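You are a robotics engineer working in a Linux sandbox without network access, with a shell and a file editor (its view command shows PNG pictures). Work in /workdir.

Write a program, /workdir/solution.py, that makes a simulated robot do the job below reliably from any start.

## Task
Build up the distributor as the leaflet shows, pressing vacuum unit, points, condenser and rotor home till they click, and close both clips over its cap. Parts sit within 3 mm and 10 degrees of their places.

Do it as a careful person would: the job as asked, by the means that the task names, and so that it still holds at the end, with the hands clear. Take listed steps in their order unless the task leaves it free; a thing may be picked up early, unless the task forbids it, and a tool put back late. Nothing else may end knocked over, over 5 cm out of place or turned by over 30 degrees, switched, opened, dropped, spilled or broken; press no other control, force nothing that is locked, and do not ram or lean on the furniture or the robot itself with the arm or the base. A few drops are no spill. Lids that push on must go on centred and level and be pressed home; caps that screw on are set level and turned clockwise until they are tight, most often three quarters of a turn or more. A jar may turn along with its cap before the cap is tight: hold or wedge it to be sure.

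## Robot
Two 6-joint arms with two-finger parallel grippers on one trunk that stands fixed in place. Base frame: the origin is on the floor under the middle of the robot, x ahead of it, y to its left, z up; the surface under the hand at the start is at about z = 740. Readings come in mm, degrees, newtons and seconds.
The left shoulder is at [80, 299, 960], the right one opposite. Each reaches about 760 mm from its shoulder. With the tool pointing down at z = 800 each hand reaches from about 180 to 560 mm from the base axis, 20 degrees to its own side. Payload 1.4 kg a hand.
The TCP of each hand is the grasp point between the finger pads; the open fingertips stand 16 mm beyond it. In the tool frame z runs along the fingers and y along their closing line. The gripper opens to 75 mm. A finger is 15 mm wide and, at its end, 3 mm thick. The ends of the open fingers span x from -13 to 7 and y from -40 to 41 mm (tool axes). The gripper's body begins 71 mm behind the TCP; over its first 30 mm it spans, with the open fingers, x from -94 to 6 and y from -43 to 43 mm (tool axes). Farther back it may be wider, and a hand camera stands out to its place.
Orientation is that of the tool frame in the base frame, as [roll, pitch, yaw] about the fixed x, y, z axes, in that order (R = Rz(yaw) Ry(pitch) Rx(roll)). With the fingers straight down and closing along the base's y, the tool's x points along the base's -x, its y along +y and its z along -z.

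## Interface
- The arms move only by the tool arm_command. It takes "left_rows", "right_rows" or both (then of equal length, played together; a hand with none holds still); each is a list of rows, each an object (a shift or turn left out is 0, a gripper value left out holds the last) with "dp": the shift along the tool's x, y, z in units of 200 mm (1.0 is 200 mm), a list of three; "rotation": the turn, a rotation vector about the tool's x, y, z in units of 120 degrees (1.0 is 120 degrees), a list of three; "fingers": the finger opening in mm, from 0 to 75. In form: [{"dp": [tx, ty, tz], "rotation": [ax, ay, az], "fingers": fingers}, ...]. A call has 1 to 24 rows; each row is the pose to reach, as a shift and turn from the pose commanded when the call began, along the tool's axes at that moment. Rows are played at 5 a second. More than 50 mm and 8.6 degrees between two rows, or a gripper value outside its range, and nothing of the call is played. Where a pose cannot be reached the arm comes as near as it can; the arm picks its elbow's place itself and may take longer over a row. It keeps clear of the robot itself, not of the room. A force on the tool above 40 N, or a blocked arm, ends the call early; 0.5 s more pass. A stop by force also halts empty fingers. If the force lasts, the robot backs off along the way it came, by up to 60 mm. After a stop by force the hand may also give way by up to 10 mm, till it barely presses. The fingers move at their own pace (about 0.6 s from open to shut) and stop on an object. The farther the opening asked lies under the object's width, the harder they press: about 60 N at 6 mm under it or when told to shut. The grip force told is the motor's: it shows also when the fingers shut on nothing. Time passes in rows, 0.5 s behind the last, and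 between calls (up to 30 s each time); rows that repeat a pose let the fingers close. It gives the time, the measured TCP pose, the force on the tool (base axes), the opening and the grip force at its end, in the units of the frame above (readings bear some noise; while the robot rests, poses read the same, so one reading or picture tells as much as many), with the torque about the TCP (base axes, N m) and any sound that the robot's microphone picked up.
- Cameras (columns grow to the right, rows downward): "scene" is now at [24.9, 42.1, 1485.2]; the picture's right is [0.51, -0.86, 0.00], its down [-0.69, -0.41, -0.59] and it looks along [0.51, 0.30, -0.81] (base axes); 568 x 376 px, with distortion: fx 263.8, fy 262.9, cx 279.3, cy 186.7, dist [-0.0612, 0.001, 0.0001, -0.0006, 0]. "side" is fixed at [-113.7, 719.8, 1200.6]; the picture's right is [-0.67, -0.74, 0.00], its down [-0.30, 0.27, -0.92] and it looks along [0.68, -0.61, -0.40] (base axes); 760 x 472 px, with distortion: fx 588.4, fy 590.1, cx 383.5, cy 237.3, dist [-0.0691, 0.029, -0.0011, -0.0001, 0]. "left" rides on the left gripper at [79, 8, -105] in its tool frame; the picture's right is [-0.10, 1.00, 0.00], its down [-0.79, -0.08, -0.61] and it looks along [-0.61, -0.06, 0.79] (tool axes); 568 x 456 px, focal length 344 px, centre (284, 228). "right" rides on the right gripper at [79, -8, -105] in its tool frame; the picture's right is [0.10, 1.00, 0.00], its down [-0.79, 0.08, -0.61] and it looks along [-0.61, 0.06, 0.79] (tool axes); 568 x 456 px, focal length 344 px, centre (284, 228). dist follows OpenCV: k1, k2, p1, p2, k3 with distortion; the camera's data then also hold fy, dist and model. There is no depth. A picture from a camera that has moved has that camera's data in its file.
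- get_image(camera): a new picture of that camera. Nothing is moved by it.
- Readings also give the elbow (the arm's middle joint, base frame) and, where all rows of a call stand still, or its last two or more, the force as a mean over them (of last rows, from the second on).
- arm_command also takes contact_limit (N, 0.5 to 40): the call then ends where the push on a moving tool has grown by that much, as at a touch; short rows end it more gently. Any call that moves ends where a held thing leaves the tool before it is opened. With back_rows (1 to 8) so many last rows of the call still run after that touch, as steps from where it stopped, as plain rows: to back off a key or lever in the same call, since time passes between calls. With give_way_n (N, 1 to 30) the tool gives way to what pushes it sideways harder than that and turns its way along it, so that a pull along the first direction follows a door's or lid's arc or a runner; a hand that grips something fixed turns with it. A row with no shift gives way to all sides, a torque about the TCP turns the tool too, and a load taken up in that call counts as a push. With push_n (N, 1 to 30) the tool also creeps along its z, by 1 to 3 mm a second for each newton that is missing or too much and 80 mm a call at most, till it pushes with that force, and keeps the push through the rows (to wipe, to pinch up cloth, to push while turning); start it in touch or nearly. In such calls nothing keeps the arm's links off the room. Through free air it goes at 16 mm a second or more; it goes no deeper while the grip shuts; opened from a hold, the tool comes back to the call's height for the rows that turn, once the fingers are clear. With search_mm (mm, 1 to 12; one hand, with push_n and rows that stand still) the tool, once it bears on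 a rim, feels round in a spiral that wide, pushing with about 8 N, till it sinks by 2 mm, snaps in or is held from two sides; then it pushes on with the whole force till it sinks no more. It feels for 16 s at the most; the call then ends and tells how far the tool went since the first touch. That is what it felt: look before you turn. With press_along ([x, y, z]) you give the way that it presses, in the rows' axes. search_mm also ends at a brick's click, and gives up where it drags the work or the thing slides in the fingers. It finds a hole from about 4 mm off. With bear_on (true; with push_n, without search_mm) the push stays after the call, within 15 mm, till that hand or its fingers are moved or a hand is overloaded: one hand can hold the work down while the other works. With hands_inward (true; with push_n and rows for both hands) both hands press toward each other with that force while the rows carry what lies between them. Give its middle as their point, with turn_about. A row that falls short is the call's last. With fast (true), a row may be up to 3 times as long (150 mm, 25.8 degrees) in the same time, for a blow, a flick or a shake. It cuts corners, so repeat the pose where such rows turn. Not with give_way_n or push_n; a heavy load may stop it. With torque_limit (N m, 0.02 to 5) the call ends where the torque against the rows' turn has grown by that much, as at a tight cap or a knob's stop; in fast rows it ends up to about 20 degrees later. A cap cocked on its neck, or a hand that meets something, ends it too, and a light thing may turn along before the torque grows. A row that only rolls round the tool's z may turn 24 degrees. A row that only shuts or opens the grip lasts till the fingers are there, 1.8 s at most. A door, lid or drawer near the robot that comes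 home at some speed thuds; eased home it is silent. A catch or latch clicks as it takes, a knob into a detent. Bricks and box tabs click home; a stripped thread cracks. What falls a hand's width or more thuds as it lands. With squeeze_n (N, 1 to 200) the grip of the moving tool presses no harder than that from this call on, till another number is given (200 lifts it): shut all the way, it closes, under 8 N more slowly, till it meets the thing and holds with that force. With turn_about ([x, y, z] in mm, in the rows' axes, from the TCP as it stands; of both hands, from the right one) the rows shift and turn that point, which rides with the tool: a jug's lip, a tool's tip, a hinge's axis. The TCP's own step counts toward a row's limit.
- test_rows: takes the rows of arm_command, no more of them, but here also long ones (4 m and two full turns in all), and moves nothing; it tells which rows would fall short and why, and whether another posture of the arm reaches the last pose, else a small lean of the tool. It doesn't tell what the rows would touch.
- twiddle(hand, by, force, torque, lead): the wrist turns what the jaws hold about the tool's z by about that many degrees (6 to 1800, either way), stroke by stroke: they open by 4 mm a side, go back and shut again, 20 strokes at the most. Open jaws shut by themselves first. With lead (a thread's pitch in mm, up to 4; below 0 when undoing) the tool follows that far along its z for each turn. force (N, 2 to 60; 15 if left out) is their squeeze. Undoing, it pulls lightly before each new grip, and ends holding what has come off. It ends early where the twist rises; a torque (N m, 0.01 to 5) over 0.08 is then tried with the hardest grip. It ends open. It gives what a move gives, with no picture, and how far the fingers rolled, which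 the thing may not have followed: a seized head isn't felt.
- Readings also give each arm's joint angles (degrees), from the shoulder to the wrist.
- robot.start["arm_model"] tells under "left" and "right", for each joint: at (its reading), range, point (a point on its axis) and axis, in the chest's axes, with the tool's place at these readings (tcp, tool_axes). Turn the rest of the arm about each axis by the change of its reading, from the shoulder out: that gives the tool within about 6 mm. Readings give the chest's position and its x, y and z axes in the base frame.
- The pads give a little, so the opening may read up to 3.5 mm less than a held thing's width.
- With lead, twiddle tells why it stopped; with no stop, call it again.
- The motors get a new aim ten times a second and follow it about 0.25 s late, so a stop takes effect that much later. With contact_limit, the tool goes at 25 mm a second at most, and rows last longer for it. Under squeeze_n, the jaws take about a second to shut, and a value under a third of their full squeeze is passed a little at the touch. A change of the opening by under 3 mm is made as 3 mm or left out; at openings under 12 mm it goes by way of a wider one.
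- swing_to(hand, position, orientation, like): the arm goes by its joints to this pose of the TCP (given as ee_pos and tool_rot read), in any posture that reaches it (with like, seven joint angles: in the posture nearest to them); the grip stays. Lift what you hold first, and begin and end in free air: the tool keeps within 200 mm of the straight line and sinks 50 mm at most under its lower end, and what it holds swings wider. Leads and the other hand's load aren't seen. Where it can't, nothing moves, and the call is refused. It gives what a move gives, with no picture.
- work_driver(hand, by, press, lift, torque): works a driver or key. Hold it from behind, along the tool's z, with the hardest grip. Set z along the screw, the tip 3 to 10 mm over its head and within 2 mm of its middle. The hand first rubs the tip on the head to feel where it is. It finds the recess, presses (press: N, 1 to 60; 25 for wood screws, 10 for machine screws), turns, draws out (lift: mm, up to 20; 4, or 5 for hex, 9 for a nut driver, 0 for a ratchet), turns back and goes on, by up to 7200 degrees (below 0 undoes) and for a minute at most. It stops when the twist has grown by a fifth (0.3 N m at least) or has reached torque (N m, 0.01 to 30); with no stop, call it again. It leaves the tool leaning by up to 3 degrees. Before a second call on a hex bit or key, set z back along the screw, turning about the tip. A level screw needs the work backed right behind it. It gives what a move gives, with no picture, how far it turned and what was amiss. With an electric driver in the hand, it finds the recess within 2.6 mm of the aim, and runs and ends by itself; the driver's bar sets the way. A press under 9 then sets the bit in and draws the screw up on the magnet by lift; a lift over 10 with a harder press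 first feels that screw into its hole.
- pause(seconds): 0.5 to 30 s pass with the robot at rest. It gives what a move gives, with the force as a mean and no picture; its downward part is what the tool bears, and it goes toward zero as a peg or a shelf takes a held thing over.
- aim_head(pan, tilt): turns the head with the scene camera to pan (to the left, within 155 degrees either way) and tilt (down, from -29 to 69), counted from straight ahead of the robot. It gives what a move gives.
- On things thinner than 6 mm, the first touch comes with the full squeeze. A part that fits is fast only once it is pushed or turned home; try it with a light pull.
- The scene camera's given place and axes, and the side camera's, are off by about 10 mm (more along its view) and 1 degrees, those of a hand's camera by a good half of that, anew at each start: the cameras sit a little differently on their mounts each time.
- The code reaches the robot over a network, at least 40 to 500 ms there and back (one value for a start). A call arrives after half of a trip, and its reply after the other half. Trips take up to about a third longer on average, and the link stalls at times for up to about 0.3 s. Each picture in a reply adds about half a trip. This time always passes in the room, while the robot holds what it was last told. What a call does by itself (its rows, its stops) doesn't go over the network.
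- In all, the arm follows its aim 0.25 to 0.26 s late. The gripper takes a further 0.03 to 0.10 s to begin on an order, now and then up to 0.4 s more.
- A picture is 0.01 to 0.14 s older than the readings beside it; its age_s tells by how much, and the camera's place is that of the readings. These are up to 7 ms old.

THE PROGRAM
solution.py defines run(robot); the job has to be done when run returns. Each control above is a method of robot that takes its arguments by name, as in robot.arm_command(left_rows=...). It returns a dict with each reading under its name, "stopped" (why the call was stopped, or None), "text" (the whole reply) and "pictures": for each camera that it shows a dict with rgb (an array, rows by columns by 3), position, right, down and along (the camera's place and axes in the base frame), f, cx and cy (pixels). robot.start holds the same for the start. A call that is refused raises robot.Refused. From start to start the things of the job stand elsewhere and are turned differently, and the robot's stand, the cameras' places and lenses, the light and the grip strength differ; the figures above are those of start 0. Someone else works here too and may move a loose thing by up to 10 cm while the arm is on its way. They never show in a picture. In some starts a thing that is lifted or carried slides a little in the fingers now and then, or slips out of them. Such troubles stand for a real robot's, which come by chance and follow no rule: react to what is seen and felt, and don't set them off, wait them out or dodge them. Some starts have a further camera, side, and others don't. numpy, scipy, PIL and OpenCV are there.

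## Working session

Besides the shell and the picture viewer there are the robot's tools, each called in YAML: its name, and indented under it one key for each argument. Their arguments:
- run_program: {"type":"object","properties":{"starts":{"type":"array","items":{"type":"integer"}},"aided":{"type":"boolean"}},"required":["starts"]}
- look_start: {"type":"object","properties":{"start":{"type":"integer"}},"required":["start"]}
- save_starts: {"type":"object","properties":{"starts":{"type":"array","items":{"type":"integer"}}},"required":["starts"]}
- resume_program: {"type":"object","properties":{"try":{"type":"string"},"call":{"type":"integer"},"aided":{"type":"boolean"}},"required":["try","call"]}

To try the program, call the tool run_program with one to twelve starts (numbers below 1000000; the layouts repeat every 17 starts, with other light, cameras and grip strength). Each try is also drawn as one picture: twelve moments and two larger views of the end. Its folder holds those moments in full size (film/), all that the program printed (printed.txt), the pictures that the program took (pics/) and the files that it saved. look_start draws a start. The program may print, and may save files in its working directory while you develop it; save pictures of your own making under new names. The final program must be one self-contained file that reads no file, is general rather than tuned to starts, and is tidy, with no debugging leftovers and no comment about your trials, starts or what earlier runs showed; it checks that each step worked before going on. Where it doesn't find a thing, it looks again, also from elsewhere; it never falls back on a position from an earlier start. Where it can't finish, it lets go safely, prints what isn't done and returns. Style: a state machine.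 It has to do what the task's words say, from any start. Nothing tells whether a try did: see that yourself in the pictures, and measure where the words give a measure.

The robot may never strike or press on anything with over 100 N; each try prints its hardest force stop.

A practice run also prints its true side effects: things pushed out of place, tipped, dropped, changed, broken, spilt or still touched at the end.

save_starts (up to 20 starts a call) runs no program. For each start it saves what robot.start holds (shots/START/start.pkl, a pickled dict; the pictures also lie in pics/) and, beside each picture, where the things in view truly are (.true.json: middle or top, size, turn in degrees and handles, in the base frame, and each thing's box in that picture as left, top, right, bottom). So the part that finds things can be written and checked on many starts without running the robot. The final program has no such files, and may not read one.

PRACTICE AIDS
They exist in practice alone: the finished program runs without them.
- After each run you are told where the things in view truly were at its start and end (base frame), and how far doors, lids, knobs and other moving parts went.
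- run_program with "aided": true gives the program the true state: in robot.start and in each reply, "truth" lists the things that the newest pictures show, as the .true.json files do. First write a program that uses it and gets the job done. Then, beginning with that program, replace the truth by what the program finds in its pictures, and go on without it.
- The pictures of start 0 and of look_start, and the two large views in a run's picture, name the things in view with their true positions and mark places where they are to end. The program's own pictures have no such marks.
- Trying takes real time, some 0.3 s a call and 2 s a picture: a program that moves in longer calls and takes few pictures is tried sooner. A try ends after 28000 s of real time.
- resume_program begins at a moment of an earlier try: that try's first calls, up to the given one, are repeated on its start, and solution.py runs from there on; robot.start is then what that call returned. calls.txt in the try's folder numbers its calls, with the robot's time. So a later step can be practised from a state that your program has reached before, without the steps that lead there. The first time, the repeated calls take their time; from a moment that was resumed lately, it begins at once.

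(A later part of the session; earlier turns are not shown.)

View /workdir/v/a.png

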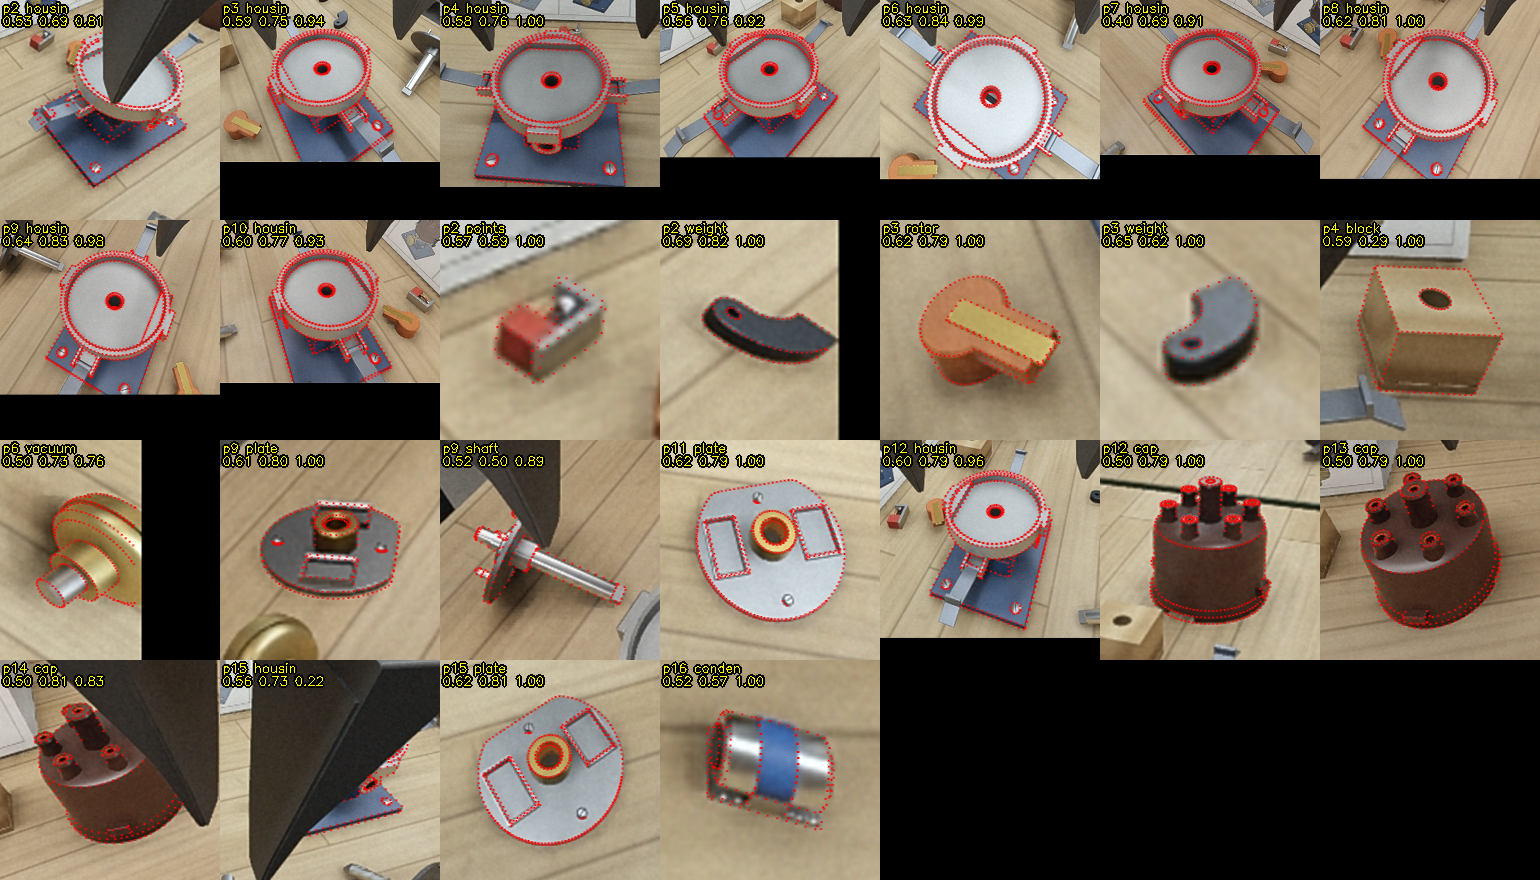

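```bash
cd /workdir && cat build.sh && wc -l src/*.py && cat src/a_geom.py src/b_models.py
```

```text
#!/bin/bash
# usage: build.sh [extra files]
cd /workdir; python3 - "$@" <<'P'
import sys,glob
fs=sorted(glob.glob('src/[a-h]_*.py'))+sys.argv[1:]
open('solution.py','w').write('\n\n'.join(open(f).read().strip('\n')+'\n' for f in fs))
P
python3 -m py_compile solution.py
  199 src/a_geom.py
  153 src/b_models.py
  320 src/c_fit.py
  239 src/d_arm.py
  261 src/e_world.py
  312 src/f_plan.py
  162 src/g_crew.py
   86 src/kin0.py
   37 src/z_dev.py
 1769 total
import itertools
import math
import time

import cv2
import numpy as np
from scipy.spatial import cKDTree
from scipy.spatial.transform import Rotation

# ----------------------------------------------------------------------------------------------
# Poses: 4 x 4 matrices, millimetres and degrees
# ----------------------------------------------------------------------------------------------

UP = np.array([0.0, 0.0, 1.0])
DOWN = np.diag([-1.0, 1.0, -1.0])
DEG = math.pi / 180
TABLE = 740.0


def sin(angle):
    return math.sin(angle * DEG)


def cos(angle):
    return math.cos(angle * DEG)


def rx(a):
    return np.array([[1, 0, 0], [0, cos(a), -sin(a)], [0, sin(a), cos(a)]])


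def ry(a):
    return np.array([[cos(a), 0, sin(a)], [0, 1, 0], [-sin(a), 0, cos(a)]])


def rz(a):
    return np.array([[cos(a), -sin(a), 0], [sin(a), cos(a), 0], [0, 0, 1]])


def pose(rot=None, at=(0, 0, 0)):
    result = np.eye(4)
    if rot is not None:
        result[:3, :3] = rot
    result[:3, 3] = at
    return result


def shift(x, y, z):
    return pose(at=(x, y, z))


def inv(frame):
    return pose(frame[:3, :3].T, -frame[:3, :3].T @ frame[:3, 3])


def carry(frame, points):
    return np.asarray(points, float) @ frame[:3, :3].T + frame[:3, 3]


def norm(vector):
    return float(np.linalg.norm(vector))


def unit(vector):
    return np.asarray(vector, float) / max(norm(vector), 1e-12)


def rotvec(rot):
    return cv2.Rodrigues(np.ascontiguousarray(rot[:3, :3]))[0].ravel() / DEG


def rotmat(vector):
    return cv2.Rodrigues(np.asarray(vector, float) * DEG)[0]


def step_pose(step):
    """The pose of six numbers: a shift and a rotation vector."""
    return pose(rotmat(step[3:]), step[:3])


def step_between(start, end):
    """The six numbers that lead from one pose to another, in the axes of the first."""
    delta = inv(start) @ end
    return np.concatenate([delta[:3, 3], rotvec(delta)])


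def adjoint(frame):
    """Turns a step in the axes of a frame into the same step in the axes that the frame is given in."""
    rot = frame[:3, :3]
    return np.block([[rot, np.cross(frame[:3, 3], rot.T).T * DEG], [np.zeros((3, 3)), rot]])


def blend(start, end, share):
    return start @ step_pose(step_between(start, end) * share)


def heading(vector):
    return math.atan2(vector[1], vector[0]) / DEG


def angle_between(a, b):
    return math.acos(np.clip(unit(a) @ unit(b), -1, 1)) / DEG


def wrap(angle, period=360):
    return (angle + period / 2) % period - period / 2


# ----------------------------------------------------------------------------------------------
# Meshes
# ----------------------------------------------------------------------------------------------


class Mesh:
    """Triangles with a material each, and the edges that they share."""

    def __init__(self, *solids):
        starts = np.cumsum([0] + [len(s[0]) for s in solids])
        self.points = np.vstack([s[0] for s in solids])
        faces = np.vstack([s[1] + start for s, start in zip(solids, starts)])
        material = np.concatenate([s[2] for s in solids])
        corners = self.points[faces]
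        normals = np.cross(corners[:, 1] - corners[:, 0], corners[:, 2] - corners[:, 0])
        area = np.linalg.norm(normals, axis=1) / 2
        real = area > 1e-6
        self.faces, self.material, self.area = faces[real], material[real], area[real]
        self.normals = normals[real] / (2 * self.area[:, None])
        sharing = {}
        for index, face in enumerate(self.faces.tolist()):
            for a, b in zip(face, face[1:] + face[:1]):
                sharing.setdefault((min(a, b), max(a, b)), []).append(index)
        table = np.array([[*edge, *both] for edge, both in sharing.items() if len(both) == 2])
        bend = np.sum(self.normals[table[:, 2]] * self.normals[table[:, 3]], axis=1)
        sharp = (bend < cos(28)) | (self.material[table[:, 2]] != self.material[table[:, 3]])
        useful = sharp | (bend < 0.99999)
        self.edges, self.edge_faces, self.sharp = table[useful, :2], table[useful, 2:], sharp[useful]
        self.low, self.high = self.points.min(axis=0), self.points.max(axis=0)
        self.middle = (self.low + self.high) / 2
        self.radius = float(np.linalg.norm(self.points - self.middle, axis=1).max())
        self.clouds = {}

    def cloud(self, pace):
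        """Points all over the surface, about so far apart."""
        if pace not in self.clouds:
            random = np.random.default_rng(0)
            count = int(8 * self.area.sum() / pace ** 2)
            corners = self.points[self.faces[random.choice(len(self.area), count, p=self.area / self.area.sum())]]
            points = np.vstack([self.points, np.einsum("nk,nkj->nj", random.dirichlet([1, 1, 1], count), corners)])
            self.clouds[pace] = points[np.unique(np.floor(points / pace), axis=0, return_index=True)[1]]
        return self.clouds[pace]


def loft(rings, material, caps=True):
    """A skin over rings of points, each counter-clockwise as seen from the next."""
    count = len(rings[0])
    materials = material if isinstance(material, list) else [material] * (len(rings) - 1)
    here = np.arange(count)
    beside = (here + 1) % count
    faces, kinds = [], []
    for level, kind in enumerate(materials):
        a, b = here + level * count, beside + level * count
        faces += [np.stack([a, b, b + count], 1), np.stack([a, b + count, a + count], 1)]
        kinds += [kind] * (2 * count)
    if caps:
        fan = np.stack([np.zeros(count - 2, int), here[1:-1], here[2:]], 1)
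        faces += [fan[:, ::-1], fan + (len(rings) - 1) * count]
        kinds += [materials[0]] * (count - 2) + [materials[-1]] * (count - 2)
    return np.vstack(rings).astype(float), np.vstack(faces), np.array(kinds)


def lathe(profile, material, sides=20, caps=True):
    """A solid of revolution about z from (radius, height) pairs."""
    turn = np.arange(sides) * 2 * math.pi / sides
    return loft([np.stack([r * np.cos(turn), r * np.sin(turn), np.full(sides, z)], 1)
                 for r, z in profile], material, caps)


def rectangle(x0, x1, y0, y1, z):
    return np.array([[x0, y0, z], [x1, y0, z], [x1, y1, z], [x0, y1, z]], float)


def box(x0, x1, y0, y1, z0, z1, material):
    return loft([rectangle(x0, x1, y0, y1, z0), rectangle(x0, x1, y0, y1, z1)], material)


def placed(solid, rot=None, at=(0, 0, 0)):
    return carry(pose(rot, at), solid[0]), solid[1], solid[2]


def flatted(solid, low=-np.inf, high=np.inf):
    """The solid with flats cut at two values of x."""
    points = solid[0].copy()
    points[:, 0] = np.clip(points[:, 0], low, high)
    return points, solid[1], solid[2]


def both_ways(*solids):
    """The solids and their copies after half a turn about z."""
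    return [placed(solid, rz(turn)) for turn in (0, 180) for solid in solids]
# ----------------------------------------------------------------------------------------------
# The things of the job. The housing's origin is on the bench under its bowl; its vacuum socket
# opens toward -x and its clips stand at +y and -y.
# ----------------------------------------------------------------------------------------------

BENCH, ALLOY, BLUE, STEEL, DARK, BRASS, RED, ORANGE, MAROON, BLACK, BEECH, PAPER = range(12)

CLIP_PIVOT = (0, 56.2, 66)
CLIP_OPEN = 75
FINGER_Z = np.array([-71, -62, -50, -35, -20, -8, 2, 10, 16])
FINGER_FAR = np.array([-94, -92, -64.6, -48.8, -35.8, -24.9, -15.3, -8.2, -2.8])
FINGER_NEAR = 7.8
FINGER_THICK = np.array([24, 24, 22.4, 16.7, 10.5, 7.2, 5, 3.8, 2.2])


def housing_solids():
    flat = np.radians(np.linspace(-35.7, 35.7, 9))
    bowl = [(14, 58), (14, 68), (46.1, 68), (46.1, 84), (43, 84), (41.6, 82.6), (41.6, 74), (7.8, 74),
            (6.2, 72.4), (6.2, 44)]
    socket = [(10.8, 20), (10.8, 43.5), (6.2, 43.5), (6.1, 43.4), (6.1, 29.5)]
    return [box(-48, 48, -62, 62, 0, 7.6, BLUE), box(-21, 21, -23.4, 23.4, 7.6, 33, BLUE),
            lathe(bowl, [ALLOY] * 8 + [BLACK], 48), placed(lathe(socket, [ALLOY] * 3 + [BLACK]), ry(-90), (0, 0, 54)),
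            loft([np.stack([41.6 * np.cos(flat), 41.6 * np.sin(flat), 0 * flat + z], 1) for z in (74, 81.4)], ALLOY),
            *both_ways(box(45.75, 49.7, -10.9, 10.9, 70, 82.4, ALLOY), box(7, 9, 44, 60, 60.4, 69.2, ALLOY),
                       box(-9, -7, 44, 60, 60.4, 69.2, ALLOY),
                       *[placed(lathe([(4.9, 7.6), (4.9, 8.6)], STEEL, 14), at=(35.6, y, 0)) for y in (-50.2, 50.2)])]


def clip_solids():
    return [box(-5.9, 5.9, -0.7, 0.7, 0, 34.6, STEEL), box(-5.9, 5.9, -6.4, 0, 32.4, 34.6, STEEL),
            placed(box(-5.9, 5.9, -0.7, 0.7, 0, 13, STEEL), rx(-40), (0, 0, 36))]


def vacuum_solids():
    profile = [(1.9, -62.6), (3.7, -57), (3, -57), (3, -49.6), (16.5, -48), (21.4, -43.8), (21.4, -38.4),
               (22.8, -38.4), (22.8, -35.3), (21.4, -35.3), (21.4, -29.3), (18.3, -26.4), (9.9, -24.9),
               (9.9, -12.7), (5.9, -12.7), (5.9, 0)]
    return [placed(lathe(profile, [BRASS] * 14 + [STEEL], 28), ry(90))]


def plate_solids():
    def pocket(y, a, b):
        return loft([rectangle(-a - wall, a + wall, y - b - wall, y + b + wall, z)
                     for wall, z in ((1.1, 4), (1.1, 8.4), (0, 7.3), (0, 4))], STEEL, caps=False)

    return [flatted(lathe([(7.5, 0), (41, 0), (41, 4), (7.5, 4)], STEEL, 48, caps=False), high=33),
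            lathe([(11.6, 4), (11.6, 18), (7.5, 18), (6.3, 16.5), (6.3, 0)], BRASS, 24, caps=False),
            pocket(25.5, 14.75, 7.75), pocket(-25.5, 12.7, 8.65),
            *[placed(lathe([(3, 4), (3, 5.1)], STEEL, 12), at=(x, 0, 0)) for x in (-32.1, 25.1)]]


def points_solids():
    return [box(-14, 14, -7, 7, 0, 3.2, STEEL), box(-13.9, -3.2, -6.7, 6.7, 3.2, 16.7, RED),
            box(11.1, 14, -6.9, 6.9, 3.2, 16.8, STEEL)]


def condenser_solids():
    half = [(4.7, 12), (4.7, 11), (7.1, 11), (7.9, 10.2), (7.9, 3.85), (8.1, 3.85)]
    can = lathe([(r, -z) for r, z in half] + half[::-1], [BLACK] + [STEEL] * 3 + [BLUE] * 3 + [STEEL] * 3 + [BLACK])
    return [box(-12, 12, -8, 8, 0, 1.7, STEEL), placed(can, ry(90), (0, 0, 8.8)),
            box(-3.9, 3.9, -8.2, 8.2, 1.7, 7.5, STEEL)]


def shaft_solids():
    stem = [(5.9, 6.3), (5.9, 59), (9.75, 59), (9.75, 69), (35, 69), (35, 72), (12.6, 72), (12.6, 76.9),
            (5.8, 76.9), (5.8, 84.3), (4.6, 84.3), (4.6, 92.5), (3.2, 94)]
    return [flatted(lathe([(5.9, 0), (5.9, 6.3)], STEEL), -2.05, 2.05),
            lathe(stem, [STEEL] * 3 + [DARK] * 3 + [STEEL] * 6, 32),
            *both_ways(placed(lathe([(2.2, 72), (2.2, 81.7), (0.7, 83.3)], STEEL, 10), at=(0, 22, 0)),
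                       placed(lathe([(1.65, 72), (1.65, 77)], STEEL, 8), at=(31.3, -10.7, 0)))]


def weight_solids():
    def section(inner, outer):
        return np.array([[*inner, 0], [*inner, 8.5], [*outer, 8.5], [*outer, 0]])

    nose = [section((22 - 7.65 * cos(a), -7.65 * sin(a)), (22 + 7.65 * cos(a), -7.65 * sin(a))) for a in (80, 60, 40, 20)]
    body = [section((14.3 * cos(a), 14.3 * sin(a)), (29.6 * cos(a), 29.6 * sin(a))) for a in np.linspace(0, 95, 13)]
    return [loft(nose + body, DARK), placed(lathe([(2.7, -0.05), (2.7, 8.55)], BLACK, 12), at=(22, 0, 0))]


def rotor_solids():
    return [lathe([(12, 0), (12, 16.7)], ORANGE, 28), box(0, 27.6, -6.7, 6.7, 9.9, 16.7, ORANGE),
            box(-3.3, 30.5, -3.4, 3.4, 16.7, 17.9, BRASS)]


def cap_solids():
    def tower(radius, low, top):
        return lathe([(radius, low), (radius, top), (3.2, top), (3.2, top - 8)], [MAROON, MAROON, BLACK], 16)

    wall = [(50.5, 0), (50.5, 6.2), (47.6, 10.7), (44.2, 64.5), (39, 67.7), (22, 70), (8, 72)]
    return [lathe(wall, MAROON, 48), tower(8.6, 70, 99.7), *both_ways(box(-7.8, 7.8, 44, 53, 13.3, 21, MAROON)),
            *[placed(tower(6, 64.5, 81.6), at=rz(60 * k) @ [33, 0, 0]) for k in range(6)]]


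def block_solids():
    return [box(-22, 22, -22, 22, 0, 40, BEECH), lathe([(7, 35), (7, 40.05)], BLACK, 16)]


def leaflet_solids():
    return [placed(box(0, 2, -210, 210, 0, 297, PAPER), ry(27))]


def hand_mesh(opening):
    inner = opening / 2 + np.array([2, 2, 1.5, 1, 0.5, 0, 0, 0, 0])
    back = opening / 2 + np.array([2, 2, 3, 2.3, 1.5, 0.7, 0, 0, 0])
    edge = [8, 8, 8, 7, 6, 5, 4, 3, 1.5]
    rings = [np.array([[FINGER_FAR[k], back[k], z], [6.4, inner[k], z], [FINGER_NEAR, inner[k] + FINGER_THICK[k], z],
                       [FINGER_FAR[k], back[k] + edge[k], z]]) for k, z in enumerate(FINGER_Z)]
    return Mesh(loft(rings, BLACK), loft([ring[::-1] * [1, -1, 1] for ring in rings], BLACK),
                box(-94, 8, -70, 70, -90, -58, BLACK))


class Kind:
    """A kind of thing: its shape and the ways in which it can lie on the bench."""

    def __init__(self, name, solids, key, rests=(np.eye(3),), period=360, lookalike=360, axis=None):
        self.name, self.mesh, self.key = name, Mesh(*solids), key
        self.period, self.lookalike, self.axis = period, lookalike, axis
        self.rests = [self.resting(rot) for rot in rests]
        self.cloud = self.mesh.cloud(1.2 + self.mesh.radius / 32)
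        self.tree = cKDTree(self.cloud)

    def resting(self, rot):
        """The pose with this turn that has the thing's middle over the origin and its foot at z = 0."""
        x, y, _ = rot @ self.mesh.middle
        return pose(rot, (-x, -y, -(self.mesh.points @ rot[2]).min()))

    def lying_near(self, frame):
        """The pose of rest on the bench that is nearest to a frame."""
        rot = frame[:3, :3]
        if self.axis is None:
            up = max((rot @ rest[2, :3] for rest in self.rests), key=lambda up: up[2])
            rot = rotmat(unit(np.cross(up, UP)) * angle_between(up, UP)) @ rot
        elif self is VACUUM:
            rot = rz(heading(rot[:, 0])) @ ry(angle_between(rot[:, 0], UP) - 90)
        return shift(*carry(frame, self.mesh.middle)[:2], TABLE) @ self.resting(rot)


LEVEL = np.eye(3)
HOUSING = Kind("housing", housing_solids(), BLUE)
CLIP = Kind("clip", clip_solids(), STEEL)
LEAFLET = Kind("leaflet", leaflet_solids(), PAPER)
BLOCK = Kind("block", block_solids(), BEECH, period=90)
VACUUM = Kind("vacuum unit", vacuum_solids(), BRASS, (LEVEL, ry(28), ry(-46)), axis=(1, 0, 0))
PLATE = Kind("plate", plate_solids(), STEEL, lookalike=20)
POINTS = Kind("points", points_solids(), RED, (rx(90), rx(-90), LEVEL, rx(180), ry(90), ry(-90)))
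CONDENSER = Kind("condenser", condenser_solids(), STEEL, (LEVEL, rx(90)), period=180)
SHAFT = Kind("shaft", shaft_solids(), DARK, (ry(65), LEVEL, ry(20), ry(40), ry(145)), period=180, lookalike=30,
             axis=(0, 0, 1))
WEIGHT = Kind("weight", weight_solids(), DARK, (LEVEL, rx(180)))
ROTOR = Kind("rotor", rotor_solids(), ORANGE, (LEVEL, rx(180), rx(90), rx(-90)))
CAP = Kind("cap", cap_solids(), MAROON, period=180, lookalike=20)
```

```bash
cd /workdir && cat src/d_arm.py src/e_world.py
```

```text
# ----------------------------------------------------------------------------------------------
# The arms: kinematics, and moves that allow for soft joints with friction
# ----------------------------------------------------------------------------------------------

JOINT_LOW = np.array([-148, -88, 22, -88, 2, -118.0])
JOINT_HIGH = np.array([173, 118, 175, 88, 178, 118.0])
STIFFNESS = np.array([80, 80, 80, 10, 10, 10]) * DEG
FRICTION = np.array([0.22, 0.7, 0.3, 0.25, 0.35, 0.3])
FOREARM, FOREARM_ANGLE = math.hypot(245, 60), heading((245, 60))

# An arm's errors: the shift of its foot, its joints' zeros, their sag per metre of lever, and the
# step from the wrist's nominal tool to the fingers.
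ERRORS_MEAN = np.array([0] * 9 + [0, 1.5, 0.3, 4.5, 4.5, 0] + [-1.9, 0, -1.8, 0, 0, 0])
ERRORS_SPREAD = np.array([9, 9, 6] + [1.5, 1.5, 1.5, 2.5, 2, 2] + [0.01, 0.8, 0.8, 2.5, 3, 0.01]
                         + [1, 1, 1.5, 0.2, 0.2, 0.2])


class Setback(Exception):
    """A step did not go as planned."""


def link_frames(side, joints):
    """The frames of the six joints and of the tool."""
    frames = [pose(rz(-side * joints[0]), (60, 300 * side, 960))]
    for link in ((ry(joints[1]), (20, 0, 0)), (ry(joints[2] - 90), (0, 0, 264)), (ry(joints[3] - 90), (245, 0, 60)),
                 (rx(side * (joints[4] - 90)), (0, 0, -74)), (rz(side * joints[5]),), (DOWN, (-44, 0, -166.3))):
        frames.append(frames[-1] @ pose(*link))
    return np.array(frames)


def joint_axes(side, frames):
    return frames[range(6), :3, [2, 1, 1, 1, 0, 2]] * np.array([-side, 1, 1, 1, side, side])[:, None]


def joint_slopes(side, frames, frame):
    """The step that a frame on the hand takes, in its own axes, per degree of each joint."""
    axes = joint_axes(side, frames)
    shifts = np.cross(axes, frame[:3, 3] - frames[:6, :3, 3]) * DEG
    return np.hstack([shifts @ frame[:3, :3], axes @ frame[:3, :3]]).T


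def levers(side, joints):
    """The lever of the hand's weight about each joint, in metres."""
    frames = link_frames(side, joints)
    reach, axes = carry(frames[6], (-34, 0, -100)) - frames[:6, :3, 3], joint_axes(side, frames)
    return (reach[:, 0] * axes[:, 1] - reach[:, 1] * axes[:, 0]) / 1000


def nominal_joints(side, tool):
    """The joint angles for a tool pose, or None where it is out of reach."""
    wrist = carry(tool, (-44, 0, -166.3)) - (60, 300 * side, 960)
    turn = rz(-heading(wrist)) @ tool[:3, :3] @ DOWN
    pitch, roll = heading((turn[2, 2], turn[0, 2])), -math.asin(min(max(turn[1, 2], -1), 1)) / DEG
    out, up = math.hypot(*wrist[:2]) - 20 + 74 * sin(pitch), wrist[2] + 74 * cos(pitch)
    straight = (out ** 2 + up ** 2 - 264 ** 2 - FOREARM ** 2) / (2 * 264 * FOREARM)
    if abs(straight) > 1:
        return None
    bend = math.acos(straight) / DEG
    shoulder = heading((up, out)) - heading((264 + FOREARM * straight, FOREARM * sin(bend)))
    elbow = bend + FOREARM_ANGLE
    return np.array([-side * heading(wrist), shoulder, elbow, wrap(pitch - shoulder - elbow + 180),
                     90 + side * roll, side * heading((turn[1, 1], turn[1, 0]))])


def joint_room(joints):
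    """How many degrees the joint nearest to its limit has left."""
    return -1.0 if joints is None else float(np.minimum(joints - JOINT_LOW, JOINT_HIGH - joints).min())


def nominal_mount(side):
    along = unit([-0.6092, -0.0597 * side, 0.7907])
    down = unit(np.cross(along, [-0.0975 * side, 0.9952, 0]))
    return pose(np.array([np.cross(down, along), down, along]).T, (79.3, 7.7 * side, -104.8))


class Link:
    """The line to the robot: keeps the newest readings and counts the clicks heard."""

    def __init__(self, robot):
        self.robot, self.readings, self.clicks = robot, robot.start, 0

    def call(self, control, **arguments):
        try:
            self.readings = getattr(self.robot, control)(**arguments)
        except self.robot.Refused as refusal:
            raise Setback(f"{control} was refused: {refusal}") from None
        self.clicks += "click" in self.readings["text"]
        return self.readings

    def picture(self, camera):
        return Picture(self.robot.get_image(camera=camera)["pictures"][camera])


class Arm:
    """One arm. Joint angles are those that it reads; poses are the true ones, as far as known."""

    def __init__(self, link, name):
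        self.link, self.name, self.side = link, name, 1 if name == "left" else -1
        self.foot = np.array([60, 300 * self.side, TABLE])
        self.errors = ERRORS_MEAN.copy()
        self.mount = nominal_mount(self.side)
        self.lead = np.array([FRICTION, -FRICTION])
        self.aim, self.aim_known = self.joints, False
        self.load, self.tweak = None, np.eye(4)

    def reading(self, key):
        return self.link.readings[f"{self.name}_{key}"]

    @property
    def joints(self):
        turn = Rotation.from_euler("xyz", self.reading("tool_rot"), degrees=True).as_matrix()
        joints = np.delete(self.reading("joint angles"), 2)
        frames = link_frames(self.side, joints)
        slopes = joint_slopes(self.side, frames, frames[6])
        miss = step_between(frames[6], pose(turn, self.reading("ee_pos")))
        trust = slopes.T * [0.2, 0.2, 0.2, 1, 1, 1]
        return joints + np.linalg.solve(trust @ slopes + np.eye(6), trust @ miss)

    @property
    def opening(self):
        return self.reading("opening")

    @property
    def force(self):
        return np.array(self.link.readings.get(f"{self.name}_mean force", self.reading("wrist_force")))

    @property
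    def tool(self):
        return self.tool_at(self.joints) @ self.tweak

    def true_frames(self, joints):
        frames = link_frames(self.side, joints + self.errors[3:9] + self.errors[9:15] * levers(self.side, joints))
        frames[:, :3, 3] += self.errors[:3]
        frames[6] = frames[6] @ step_pose(self.errors[15:])
        return frames

    def tool_at(self, joints):
        return self.true_frames(joints)[6]

    def camera_slopes(self, joints):
        """The camera's pose, and the step that it takes for each of the arm's errors."""
        frames = self.true_frames(joints)
        camera = frames[6] @ self.mount
        slopes = joint_slopes(self.side, frames, camera)
        return camera, np.hstack([np.vstack([camera[:3, :3].T, np.zeros((3, 3))]), slopes,
                                  slopes * levers(self.side, joints), adjoint(inv(self.mount))])

    def joints_for(self, tool):
        """The joint angles that truly put the tool there, or None."""
        bare = shift(*-self.errors[:3]) @ tool @ inv(step_pose(self.errors[15:]))
        joints = nominal_joints(self.side, bare)
        if joints is None:
            return None
        joints -= self.errors[3:9]
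        return joints - self.errors[9:15] * levers(self.side, joints)

    def reach(self, tool):
        joints = self.joints_for(tool @ inv(self.tweak))
        if joint_room(joints) < 0:
            raise Setback(f"the {self.name} arm cannot reach a pose")
        return joints

    def strain(self, force, point):
        """How far the joints must be aimed beyond their places to press with a force at a point."""
        slopes = joint_slopes(self.side, self.true_frames(self.joints), pose(at=point))
        return slopes[:3].T @ force / (1000 * DEG * STIFFNESS)

    def play(self, aims, fingers=None, **options):
        """Aims the joints at these angles in turn, five a second."""
        steps, last = [], self.aim
        for aim in aims:
            aim = np.clip(aim, JOINT_LOW - [0, 0, 4, 0, 0, 0], JOINT_HIGH)
            way = step_between(link_frames(self.side, last)[6], link_frames(self.side, aim)[6])
            count = math.ceil(max(norm(way[:3]) / 44, norm(way[3:]) / 8, 0.5))
            steps += list(np.linspace(last, aim, count + 1)[1:])
            last = aim
        for first in range(0, len(steps), 24):
            start = link_frames(self.side, self.aim)[6]
            ways = [step_between(start, link_frames(self.side, aim)[6]) for aim in steps[first:first + 24]]
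            rows = [{"dp": (way[:3] / 200).tolist(), "rotation": (way[3:] / 120).tolist()} for way in ways]
            if fingers is not None:
                rows[0]["fingers"] = float(fingers)
            reply = self.link.call("arm_command", **{f"{self.name}_rows": rows}, **options)
            self.aim = steps[first + len(rows) - 1]
            if reply["stopped"]:
                self.aim = self.joints + self.strain(-self.force, self.tool[:3, 3])
                self.aim_known = False
                raise Setback(f"the {self.name} arm was stopped: {reply['stopped']}")

    def swing(self, joints):
        """Goes to these joint angles through free air, which also makes the aim known."""
        tool = link_frames(self.side, joints)[6]
        angles = Rotation.from_matrix(tool[:3, :3]).as_euler("xyz", degrees=True)
        reply = self.link.call("swing_to", hand=self.name, position=tool[:3, 3].tolist(),
                               orientation=angles.tolist(), like=np.insert(joints, 2, 0).tolist())
        self.aim_known = not reply["stopped"]
        self.aim = joints if self.aim_known else self.joints

    def set_fingers(self, opening, **options):
        self.play([self.aim] * 4, fingers=min(max(opening, 0), 75), **options)

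    def line(self, goal, pace):
        """Joint angles along a straight line to a tool pose, at so many millimetres a row."""
        start = self.tool
        way = step_between(start, goal)
        count = math.ceil(max(norm(way[:3]), 3 * norm(way[3:]), 0.01) / pace)
        return [self.reach(blend(start, goal, k / count)) for k in range(1, count + 1)]

    def follow(self, path, strain=0.0, learn=True):
        """Goes along joint angles, aiming each joint ahead by as much as friction holds it back."""
        start = self.joints
        lead, aims, place = np.clip(self.aim - start - strain, self.lead[1], self.lead[0]), [], start
        for index, joints in enumerate(path):
            ahead = path[min(index + 3, len(path) - 1)] - place
            lead = np.where(ahead > 0.06, self.lead[0], np.where(ahead < -0.06, self.lead[1], lead))
            if not aims:
                rows = math.ceil(np.abs(start + lead + strain - self.aim).max() / 0.4)
                aims += list(np.linspace(self.aim, start + lead + strain, min(rows, 6) + 1)[1:])
            aims.append(joints + lead + strain)
            place = joints
        self.play(aims)
        if learn:
            lag = np.clip(self.aim - self.joints, -1.8, 1.8)
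            for row, moved in enumerate((lead == self.lead[0], lead == self.lead[1])):
                moved &= np.abs(path[-1] - start) > 0.1
                self.lead[row, moved] += 0.4 * (lag - self.lead[row])[moved]

    def go(self, corners):
        """Goes briskly from one set of joint angles to the next, and slows down toward the last."""
        path = [self.joints]
        for corner in corners:
            way = step_between(self.tool_at(path[-1]), self.tool_at(corner))
            count = math.ceil(max(norm(way[:3]) / 28, norm(way[3:]) / 6.5, np.abs(corner - path[-1]).max() / 6) - 0.02)
            path += list(np.linspace(path[-1], corner, count + 1)[1:])
        if len(path) > 1:
            self.follow(path[1:-1] + [path[-2] + share * (path[-1] - path[-2]) for share in (0.6, 0.85, 1)], learn=False)

    def glide(self, goal, pace=1.5, learn=True):
        self.follow(self.line(goal, pace), learn=learn)
# ----------------------------------------------------------------------------------------------
# The map: where things are and how the arms err, adjusted to everything seen so far
# ----------------------------------------------------------------------------------------------

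VIEW_NOISE = np.array([0.35, 0.35, 0.35, 0.1, 0.1, 0.1])
FIT_NOISE = np.array([0.1, 0.1, 0.1, 0.15, 0.15, 0.15])
MOUNT_SPREAD = np.array([5, 5, 5, 0.6, 0.6, 0.6])
GRID_PACE = 3.0
GRID = np.stack(np.meshgrid(np.arange(150, 850, GRID_PACE), np.arange(-720, 720, GRID_PACE), [TABLE]), axis=-1)[:, :, 0]


def doubt_about(frame, point, spread):
    """The covariance of a frame's step from spreads along and about the base's axes at a point."""
    turn = adjoint(inv(frame) @ pose(at=point)) * spread
    return turn @ turn.T


def resting_doubt(kind, frame, place, turn):
    """The covariance of a thing that lies on the bench somewhere near a frame."""
    height, tilt = (0.2, 0.15) if kind.axis is None else (2, 5)
    doubt = doubt_about(frame, carry(frame, kind.mesh.middle), [place, place, height, tilt, tilt, turn])
    if kind is SHAFT:
        doubt[5, 5] += 15 ** 2
    return doubt


class Thing:
    """A thing at one place. Once it is moved, a new one stands for it."""

    def __init__(self, kind, frame, doubt=None):
        self.kind, self.frame = kind, frame
        self.anchor(np.eye(6) if doubt is None else doubt)

    def anchor(self, doubt):
        self.prior, self.doubt = self.frame, doubt

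    @property
    def middle(self):
        return carry(self.frame, self.kind.mesh.middle)


class View:
    """A picture by an arm's camera, and the things that were measured in it."""

    def __init__(self, arm, picture):
        self.arm, self.picture, self.sightings, self.noise = arm, picture, [], np.zeros(6)
        joints = arm.joints
        taken = nominal_joints(arm.side, picture.frame @ inv(nominal_mount(arm.side)))
        self.joints = joints if taken is None or np.abs(taken - joints).max() > 0.5 else (joints + taken) / 2
        self.hand, self.cover = hand_mesh(arm.opening), None

    @property
    def camera(self):
        return self.arm.tool_at(self.joints) @ self.arm.mount @ step_pose(self.noise)

    def shows(self, points):
        """The pixels of points, and whether they are uncovered and near enough to be made out."""
        seen = carry(inv(self.camera), points)
        pixels = self.picture.project(seen)
        near = (seen[..., 2] > 50) & (np.linalg.norm(seen, axis=-1) < 560)
        return pixels, near & self.picture.holds(pixels) & (sample(self.cover, pixels) == 0)


class World:
    def __init__(self, arms):
        self.arms, self.things, self.marks, self.views = arms, [], [], []
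        self.mounts = {arm: [] for arm in arms}
        self.covariance = np.diag(np.tile(ERRORS_SPREAD, 2) ** 2)

    def find(self, kind):
        return [thing for thing in self.things if thing.kind is kind]

    def columns(self, item):
        if item in self.arms:
            return 21 * self.arms.index(item) + np.arange(21)
        return 42 + 6 * self.marks.index(item) + np.arange(6)

    def adjust(self, rounds=1):
        """Improves the arms' errors and the places of the things by least squares."""
        for _ in range(rounds):
            size = 42 + 6 * len(self.marks)
            normal, pull, solved = np.zeros((size, size)), np.zeros(size), []
            for arm in self.arms:
                columns = self.columns(arm)
                normal[columns, columns] = 1 / ERRORS_SPREAD ** 2
                pull[columns] = (ERRORS_MEAN - arm.errors) / ERRORS_SPREAD ** 2
            for mark in self.marks:
                columns, trust = self.columns(mark), np.linalg.inv(mark.doubt)
                normal[np.ix_(columns, columns)] = trust
                pull[columns] = -trust @ step_between(mark.prior, mark.frame)
            for view in self.views:
                columns, slopes, miss, noise = self.equations(view)
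                trust = np.linalg.inv(np.eye(len(miss)) + noise @ noise.T)
                if view is not self.views[-1]:
                    trust /= 1 + miss @ trust @ miss / (6 * len(miss))
                normal[np.ix_(columns, columns)] += slopes.T @ trust @ slopes
                pull[columns] += slopes.T @ trust @ miss
                solved = columns, slopes, miss, noise.T @ trust
            self.covariance = np.linalg.inv(normal)
            step = self.covariance @ pull
            for arm in self.arms:
                arm.errors = arm.errors + step[self.columns(arm)]
            for mark in self.marks:
                mark.frame = mark.frame @ step_pose(step[self.columns(mark)])
            columns, slopes, miss, gain = solved
            self.views[-1].noise = VIEW_NOISE * (gain @ (miss - slopes @ step[columns]))

    def equations(self, view):
        camera, by_errors = view.arm.camera_slopes(view.joints)
        count = len(view.sightings)
        columns, slopes = [self.columns(view.arm)], np.zeros((6 * count, 21 + 6 * count))
        miss, noise = np.zeros(6 * count), np.zeros((6 * count, 6))
        for index, (mark, seen, beyond, weight) in enumerate(view.sightings):
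            rows, expected = slice(6 * index, 6 * index + 6), inv(camera) @ mark.frame
            by_camera = -weight @ adjoint(inv(expected))
            slopes[rows, :21], slopes[rows, 21 + 6 * index:27 + 6 * index] = by_camera @ by_errors, weight
            miss[rows], noise[rows] = weight @ (step_between(expected, seen) + beyond), by_camera * VIEW_NOISE
            columns.append(self.columns(mark))
        return np.concatenate(columns), slopes, miss, noise

    def record(self, view, thing, fit):
        """Adds what a fit tells to the map."""
        if thing not in self.marks:
            self.marks.append(thing)
        if view not in self.views:
            self.views.append(view)
        grip = np.linalg.inv(np.linalg.inv(fit.grip + 1e-6 * np.eye(6)) + np.diag(FIT_NOISE ** 2))
        if thing.kind is VACUUM:
            grip[3], grip[:, 3] = 0, 0
        values, vectors = np.linalg.eigh(grip)
        view.sightings.append((thing, fit.frame, fit.held_back(), (vectors * np.sqrt(np.maximum(values, 0))).T))
        self.adjust(3 if len(self.views) < 14 else 1)
        if view is self.views[-1]:
            view.arm.tweak = view.arm.mount @ step_pose(view.noise) @ inv(view.arm.mount)

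    def slopes_to(self, arm, joints, thing):
        """How the pose that a camera sees of a thing changes with each unknown of the map."""
        camera, by_errors = arm.camera_slopes(joints)
        slopes = np.zeros((6, len(self.covariance)))
        slopes[:, self.columns(arm)] = -adjoint(inv(thing.frame) @ camera) @ by_errors
        if thing in self.marks:
            slopes[:, self.columns(thing)] = np.eye(6)
        return slopes

    def doubt(self, view, thing):
        """The covariance of a thing's pose as the view's camera has it."""
        slopes = self.slopes_to(view.arm, view.joints, thing)
        noise = adjoint(inv(thing.frame) @ view.camera) * VIEW_NOISE
        return slopes @ self.covariance @ slopes.T + noise @ noise.T + (0 if thing in self.marks else thing.doubt)

    def screens(self, view, kind, frame, leave_out=None):
        """The hand and the things that may cover a thing in the view or stand behind it."""
        back = inv(view.camera)
        line = carry(back @ frame, kind.mesh.middle)
        bodies = [(view.hand, inv(view.arm.mount))]
        if view.arm.load not in (None, leave_out):
            bodies.append((view.arm.load.kind.mesh, inv(view.arm.mount) @ view.arm.load.frame))
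        for other in self.things:
            middle = carry(back, other.middle)
            apart = angle_between(line, middle) * DEG
            if other is not leave_out and apart < 1.1 * (kind.mesh.radius / norm(line)
                                                         + other.kind.mesh.radius / norm(middle)):
                bodies.append((other.kind.mesh, back @ other.frame))
        return bodies

    def fit(self, view, thing, slack=0.0):
        """A fit of the thing that starts where the view ought to show it, or None if it cannot."""
        frame = inv(view.camera) @ thing.frame
        middle = carry(frame, thing.kind.mesh.middle)
        if middle[2] < 50 or not view.picture.holds(view.picture.project(middle), -10):
            return None
        return Fit(view.picture, thing.kind.mesh, frame, 2 * self.doubt(view, thing) + slack,
                   self.screens(view, thing.kind, thing.frame, thing))

    def track(self, view, thing):
        """Measures a known thing in a view and tells whether it was seen there."""
        fit = self.fit(view, thing)
        if fit is None or fit.slide().shown < 0.12 or not fit.settle().plausible:
            return False
        self.record(view, thing, fit)
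        return True

    def measure_mount(self, view):
        """Learns how the camera sits on the hand from where it shows the fingers."""
        arm, found = view.arm, self.mounts[view.arm]
        nominal = nominal_mount(arm.side)
        turn = adjoint(nominal) * MOUNT_SPREAD
        fit = FingerFit(view.picture, view.hand, inv(nominal), turn @ turn.T).slide().settle()
        if fit.support > 0.4:
            found.append(step_between(nominal, inv(fit.frame)))
            arm.mount = nominal @ step_pose(np.median(found, axis=0))

    def cover(self, view):
        """Marks what the hand and the known things take up in a view."""
        back, picture = inv(view.camera), view.picture
        cover = np.zeros(picture.size[::-1], np.uint8)
        for mesh, frame in [(view.hand, inv(view.arm.mount))] + [(t.kind.mesh, back @ t.frame) for t in self.things]:
            corners = carry(frame, mesh.points)[mesh.faces]
            for triangle in np.rint(picture.project(corners[corners[:, :, 2].min(axis=1) > 5])).astype(np.int32):
                cv2.fillConvexPoly(cover, triangle, 1)
        view.cover = cv2.dilate(cover, np.ones((5, 5), np.uint8))

    def place_leaflet(self, views):
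        """Finds the leaflet behind the housing by the rim of its paper."""
        self.things = [thing for thing in self.things if thing.kind is not LEAFLET]
        rim = [((0, y, 0), (0, 0, 1)) for y in np.linspace(-200, 200, 21)]
        rim += [((0, 210 * side, z), (0, -side, 0)) for z in np.linspace(10, 130, 8) for side in (-1, 1)]
        points = np.array([np.add(point, np.multiply(inward, step)) for step in (5, -5) for point, inward in rim])
        signs, housing = np.repeat([1, -1], len(rim)), self.find(HOUSING)[0].frame
        shifts = np.array([(x, y, 0) for x in range(90, 230, 4) for y in range(-100, 101, 5)]) @ housing[:3, :3].T
        frames = [housing @ pose(rz(turn)) for turn in np.arange(-9, 9.1, 1.5)]
        scores = np.zeros((len(frames), len(shifts)))
        for view in views:
            self.cover(view)
            for score, frame in zip(scores, frames):
                pixels, free = view.shows(carry(frame, points @ ry(27).T) + shifts[:, None])
                paper = np.maximum(view.picture.evidence(pixels, PAPER), 0) * free
                score += paper @ signs
        turn, place = np.unravel_index(scores.argmax(), scores.shape)
        self.things.append(Thing(LEAFLET, shift(*shifts[place]) @ frames[turn]))

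    @staticmethod
    def spots(view, kind, region):
        """The points in a region of the grid where the colours hint at a kind of thing, best first."""
        points, size = GRID + carry(kind.rests[0], kind.mesh.middle), kind.mesh.radius / GRID_PACE
        pixels, free = view.shows(points)
        hints = np.maximum(view.picture.evidence(pixels, kind.key), 0) * (free & region)
        hints = cv2.GaussianBlur(hints.astype(np.float32), (0, 0), 0.45 * size)
        peaks = (hints == cv2.dilate(hints, np.ones((2 * int(size) + 1,) * 2, np.uint8))) & (hints > 0.12)
        return points[peaks][np.argsort(-hints[peaks])][:4]

    def identify(self, view, kind, spot, rests):
        """The best fit of a kind of thing that lies at a spot in one of these ways, or None."""
        tries, eye = [], view.camera[:3, 3]
        for rest in rests:
            height = carry(rest, kind.mesh.middle)[2] + TABLE
            x, y, _ = spot + (eye - spot) * (height - spot[2]) / (eye[2] - spot[2])
            for turn in range(0, kind.period if rest[2, 2] > 0.99 else 360, 120 if kind in (PLATE, CAP) else 22):
                frame = pose(rz(turn), (x, y, TABLE)) @ rest
                fit = self.fit(view, Thing(kind, frame, resting_doubt(kind, frame, 0.15 * kind.mesh.radius + 3, 10)))
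                if fit and fit.slide().colour > 0.2 and fit.shown > 0.3:
                    tries.append(fit)
        if kind is HOUSING:
            tries = [fit for fit in tries if (view.camera @ fit.frame)[:2, 0] @ spot[:2] > 0]
        tries = [fit.settle((3, 2, 1.3)) for fit in sorted(tries, key=lambda fit: -fit.colour)[:4]]
        return self.best_turn(kind, max(tries, key=lambda fit: fit.score)) if tries else None

    @staticmethod
    def best_turn(kind, fit):
        """Tries the turns about its axis that make a thing look nearly the same."""
        if fit.support < 0.2:
            return fit
        tries = [fit.turned(turn).settle((2, 1.3)) for turn in range(kind.lookalike, kind.period, kind.lookalike)]
        return max([fit] + tries, key=lambda fit: fit.score).settle((1.1, 0.8))

    def add(self, view, kind, fit):
        """Puts a thing that was found on the bench into the map."""
        frame = kind.lying_near(view.camera @ fit.frame)
        self.things.append(Thing(kind, frame, resting_doubt(kind, frame, 30, 20)))
        self.record(view, self.things[-1], fit)
        return self.things[-1]
```

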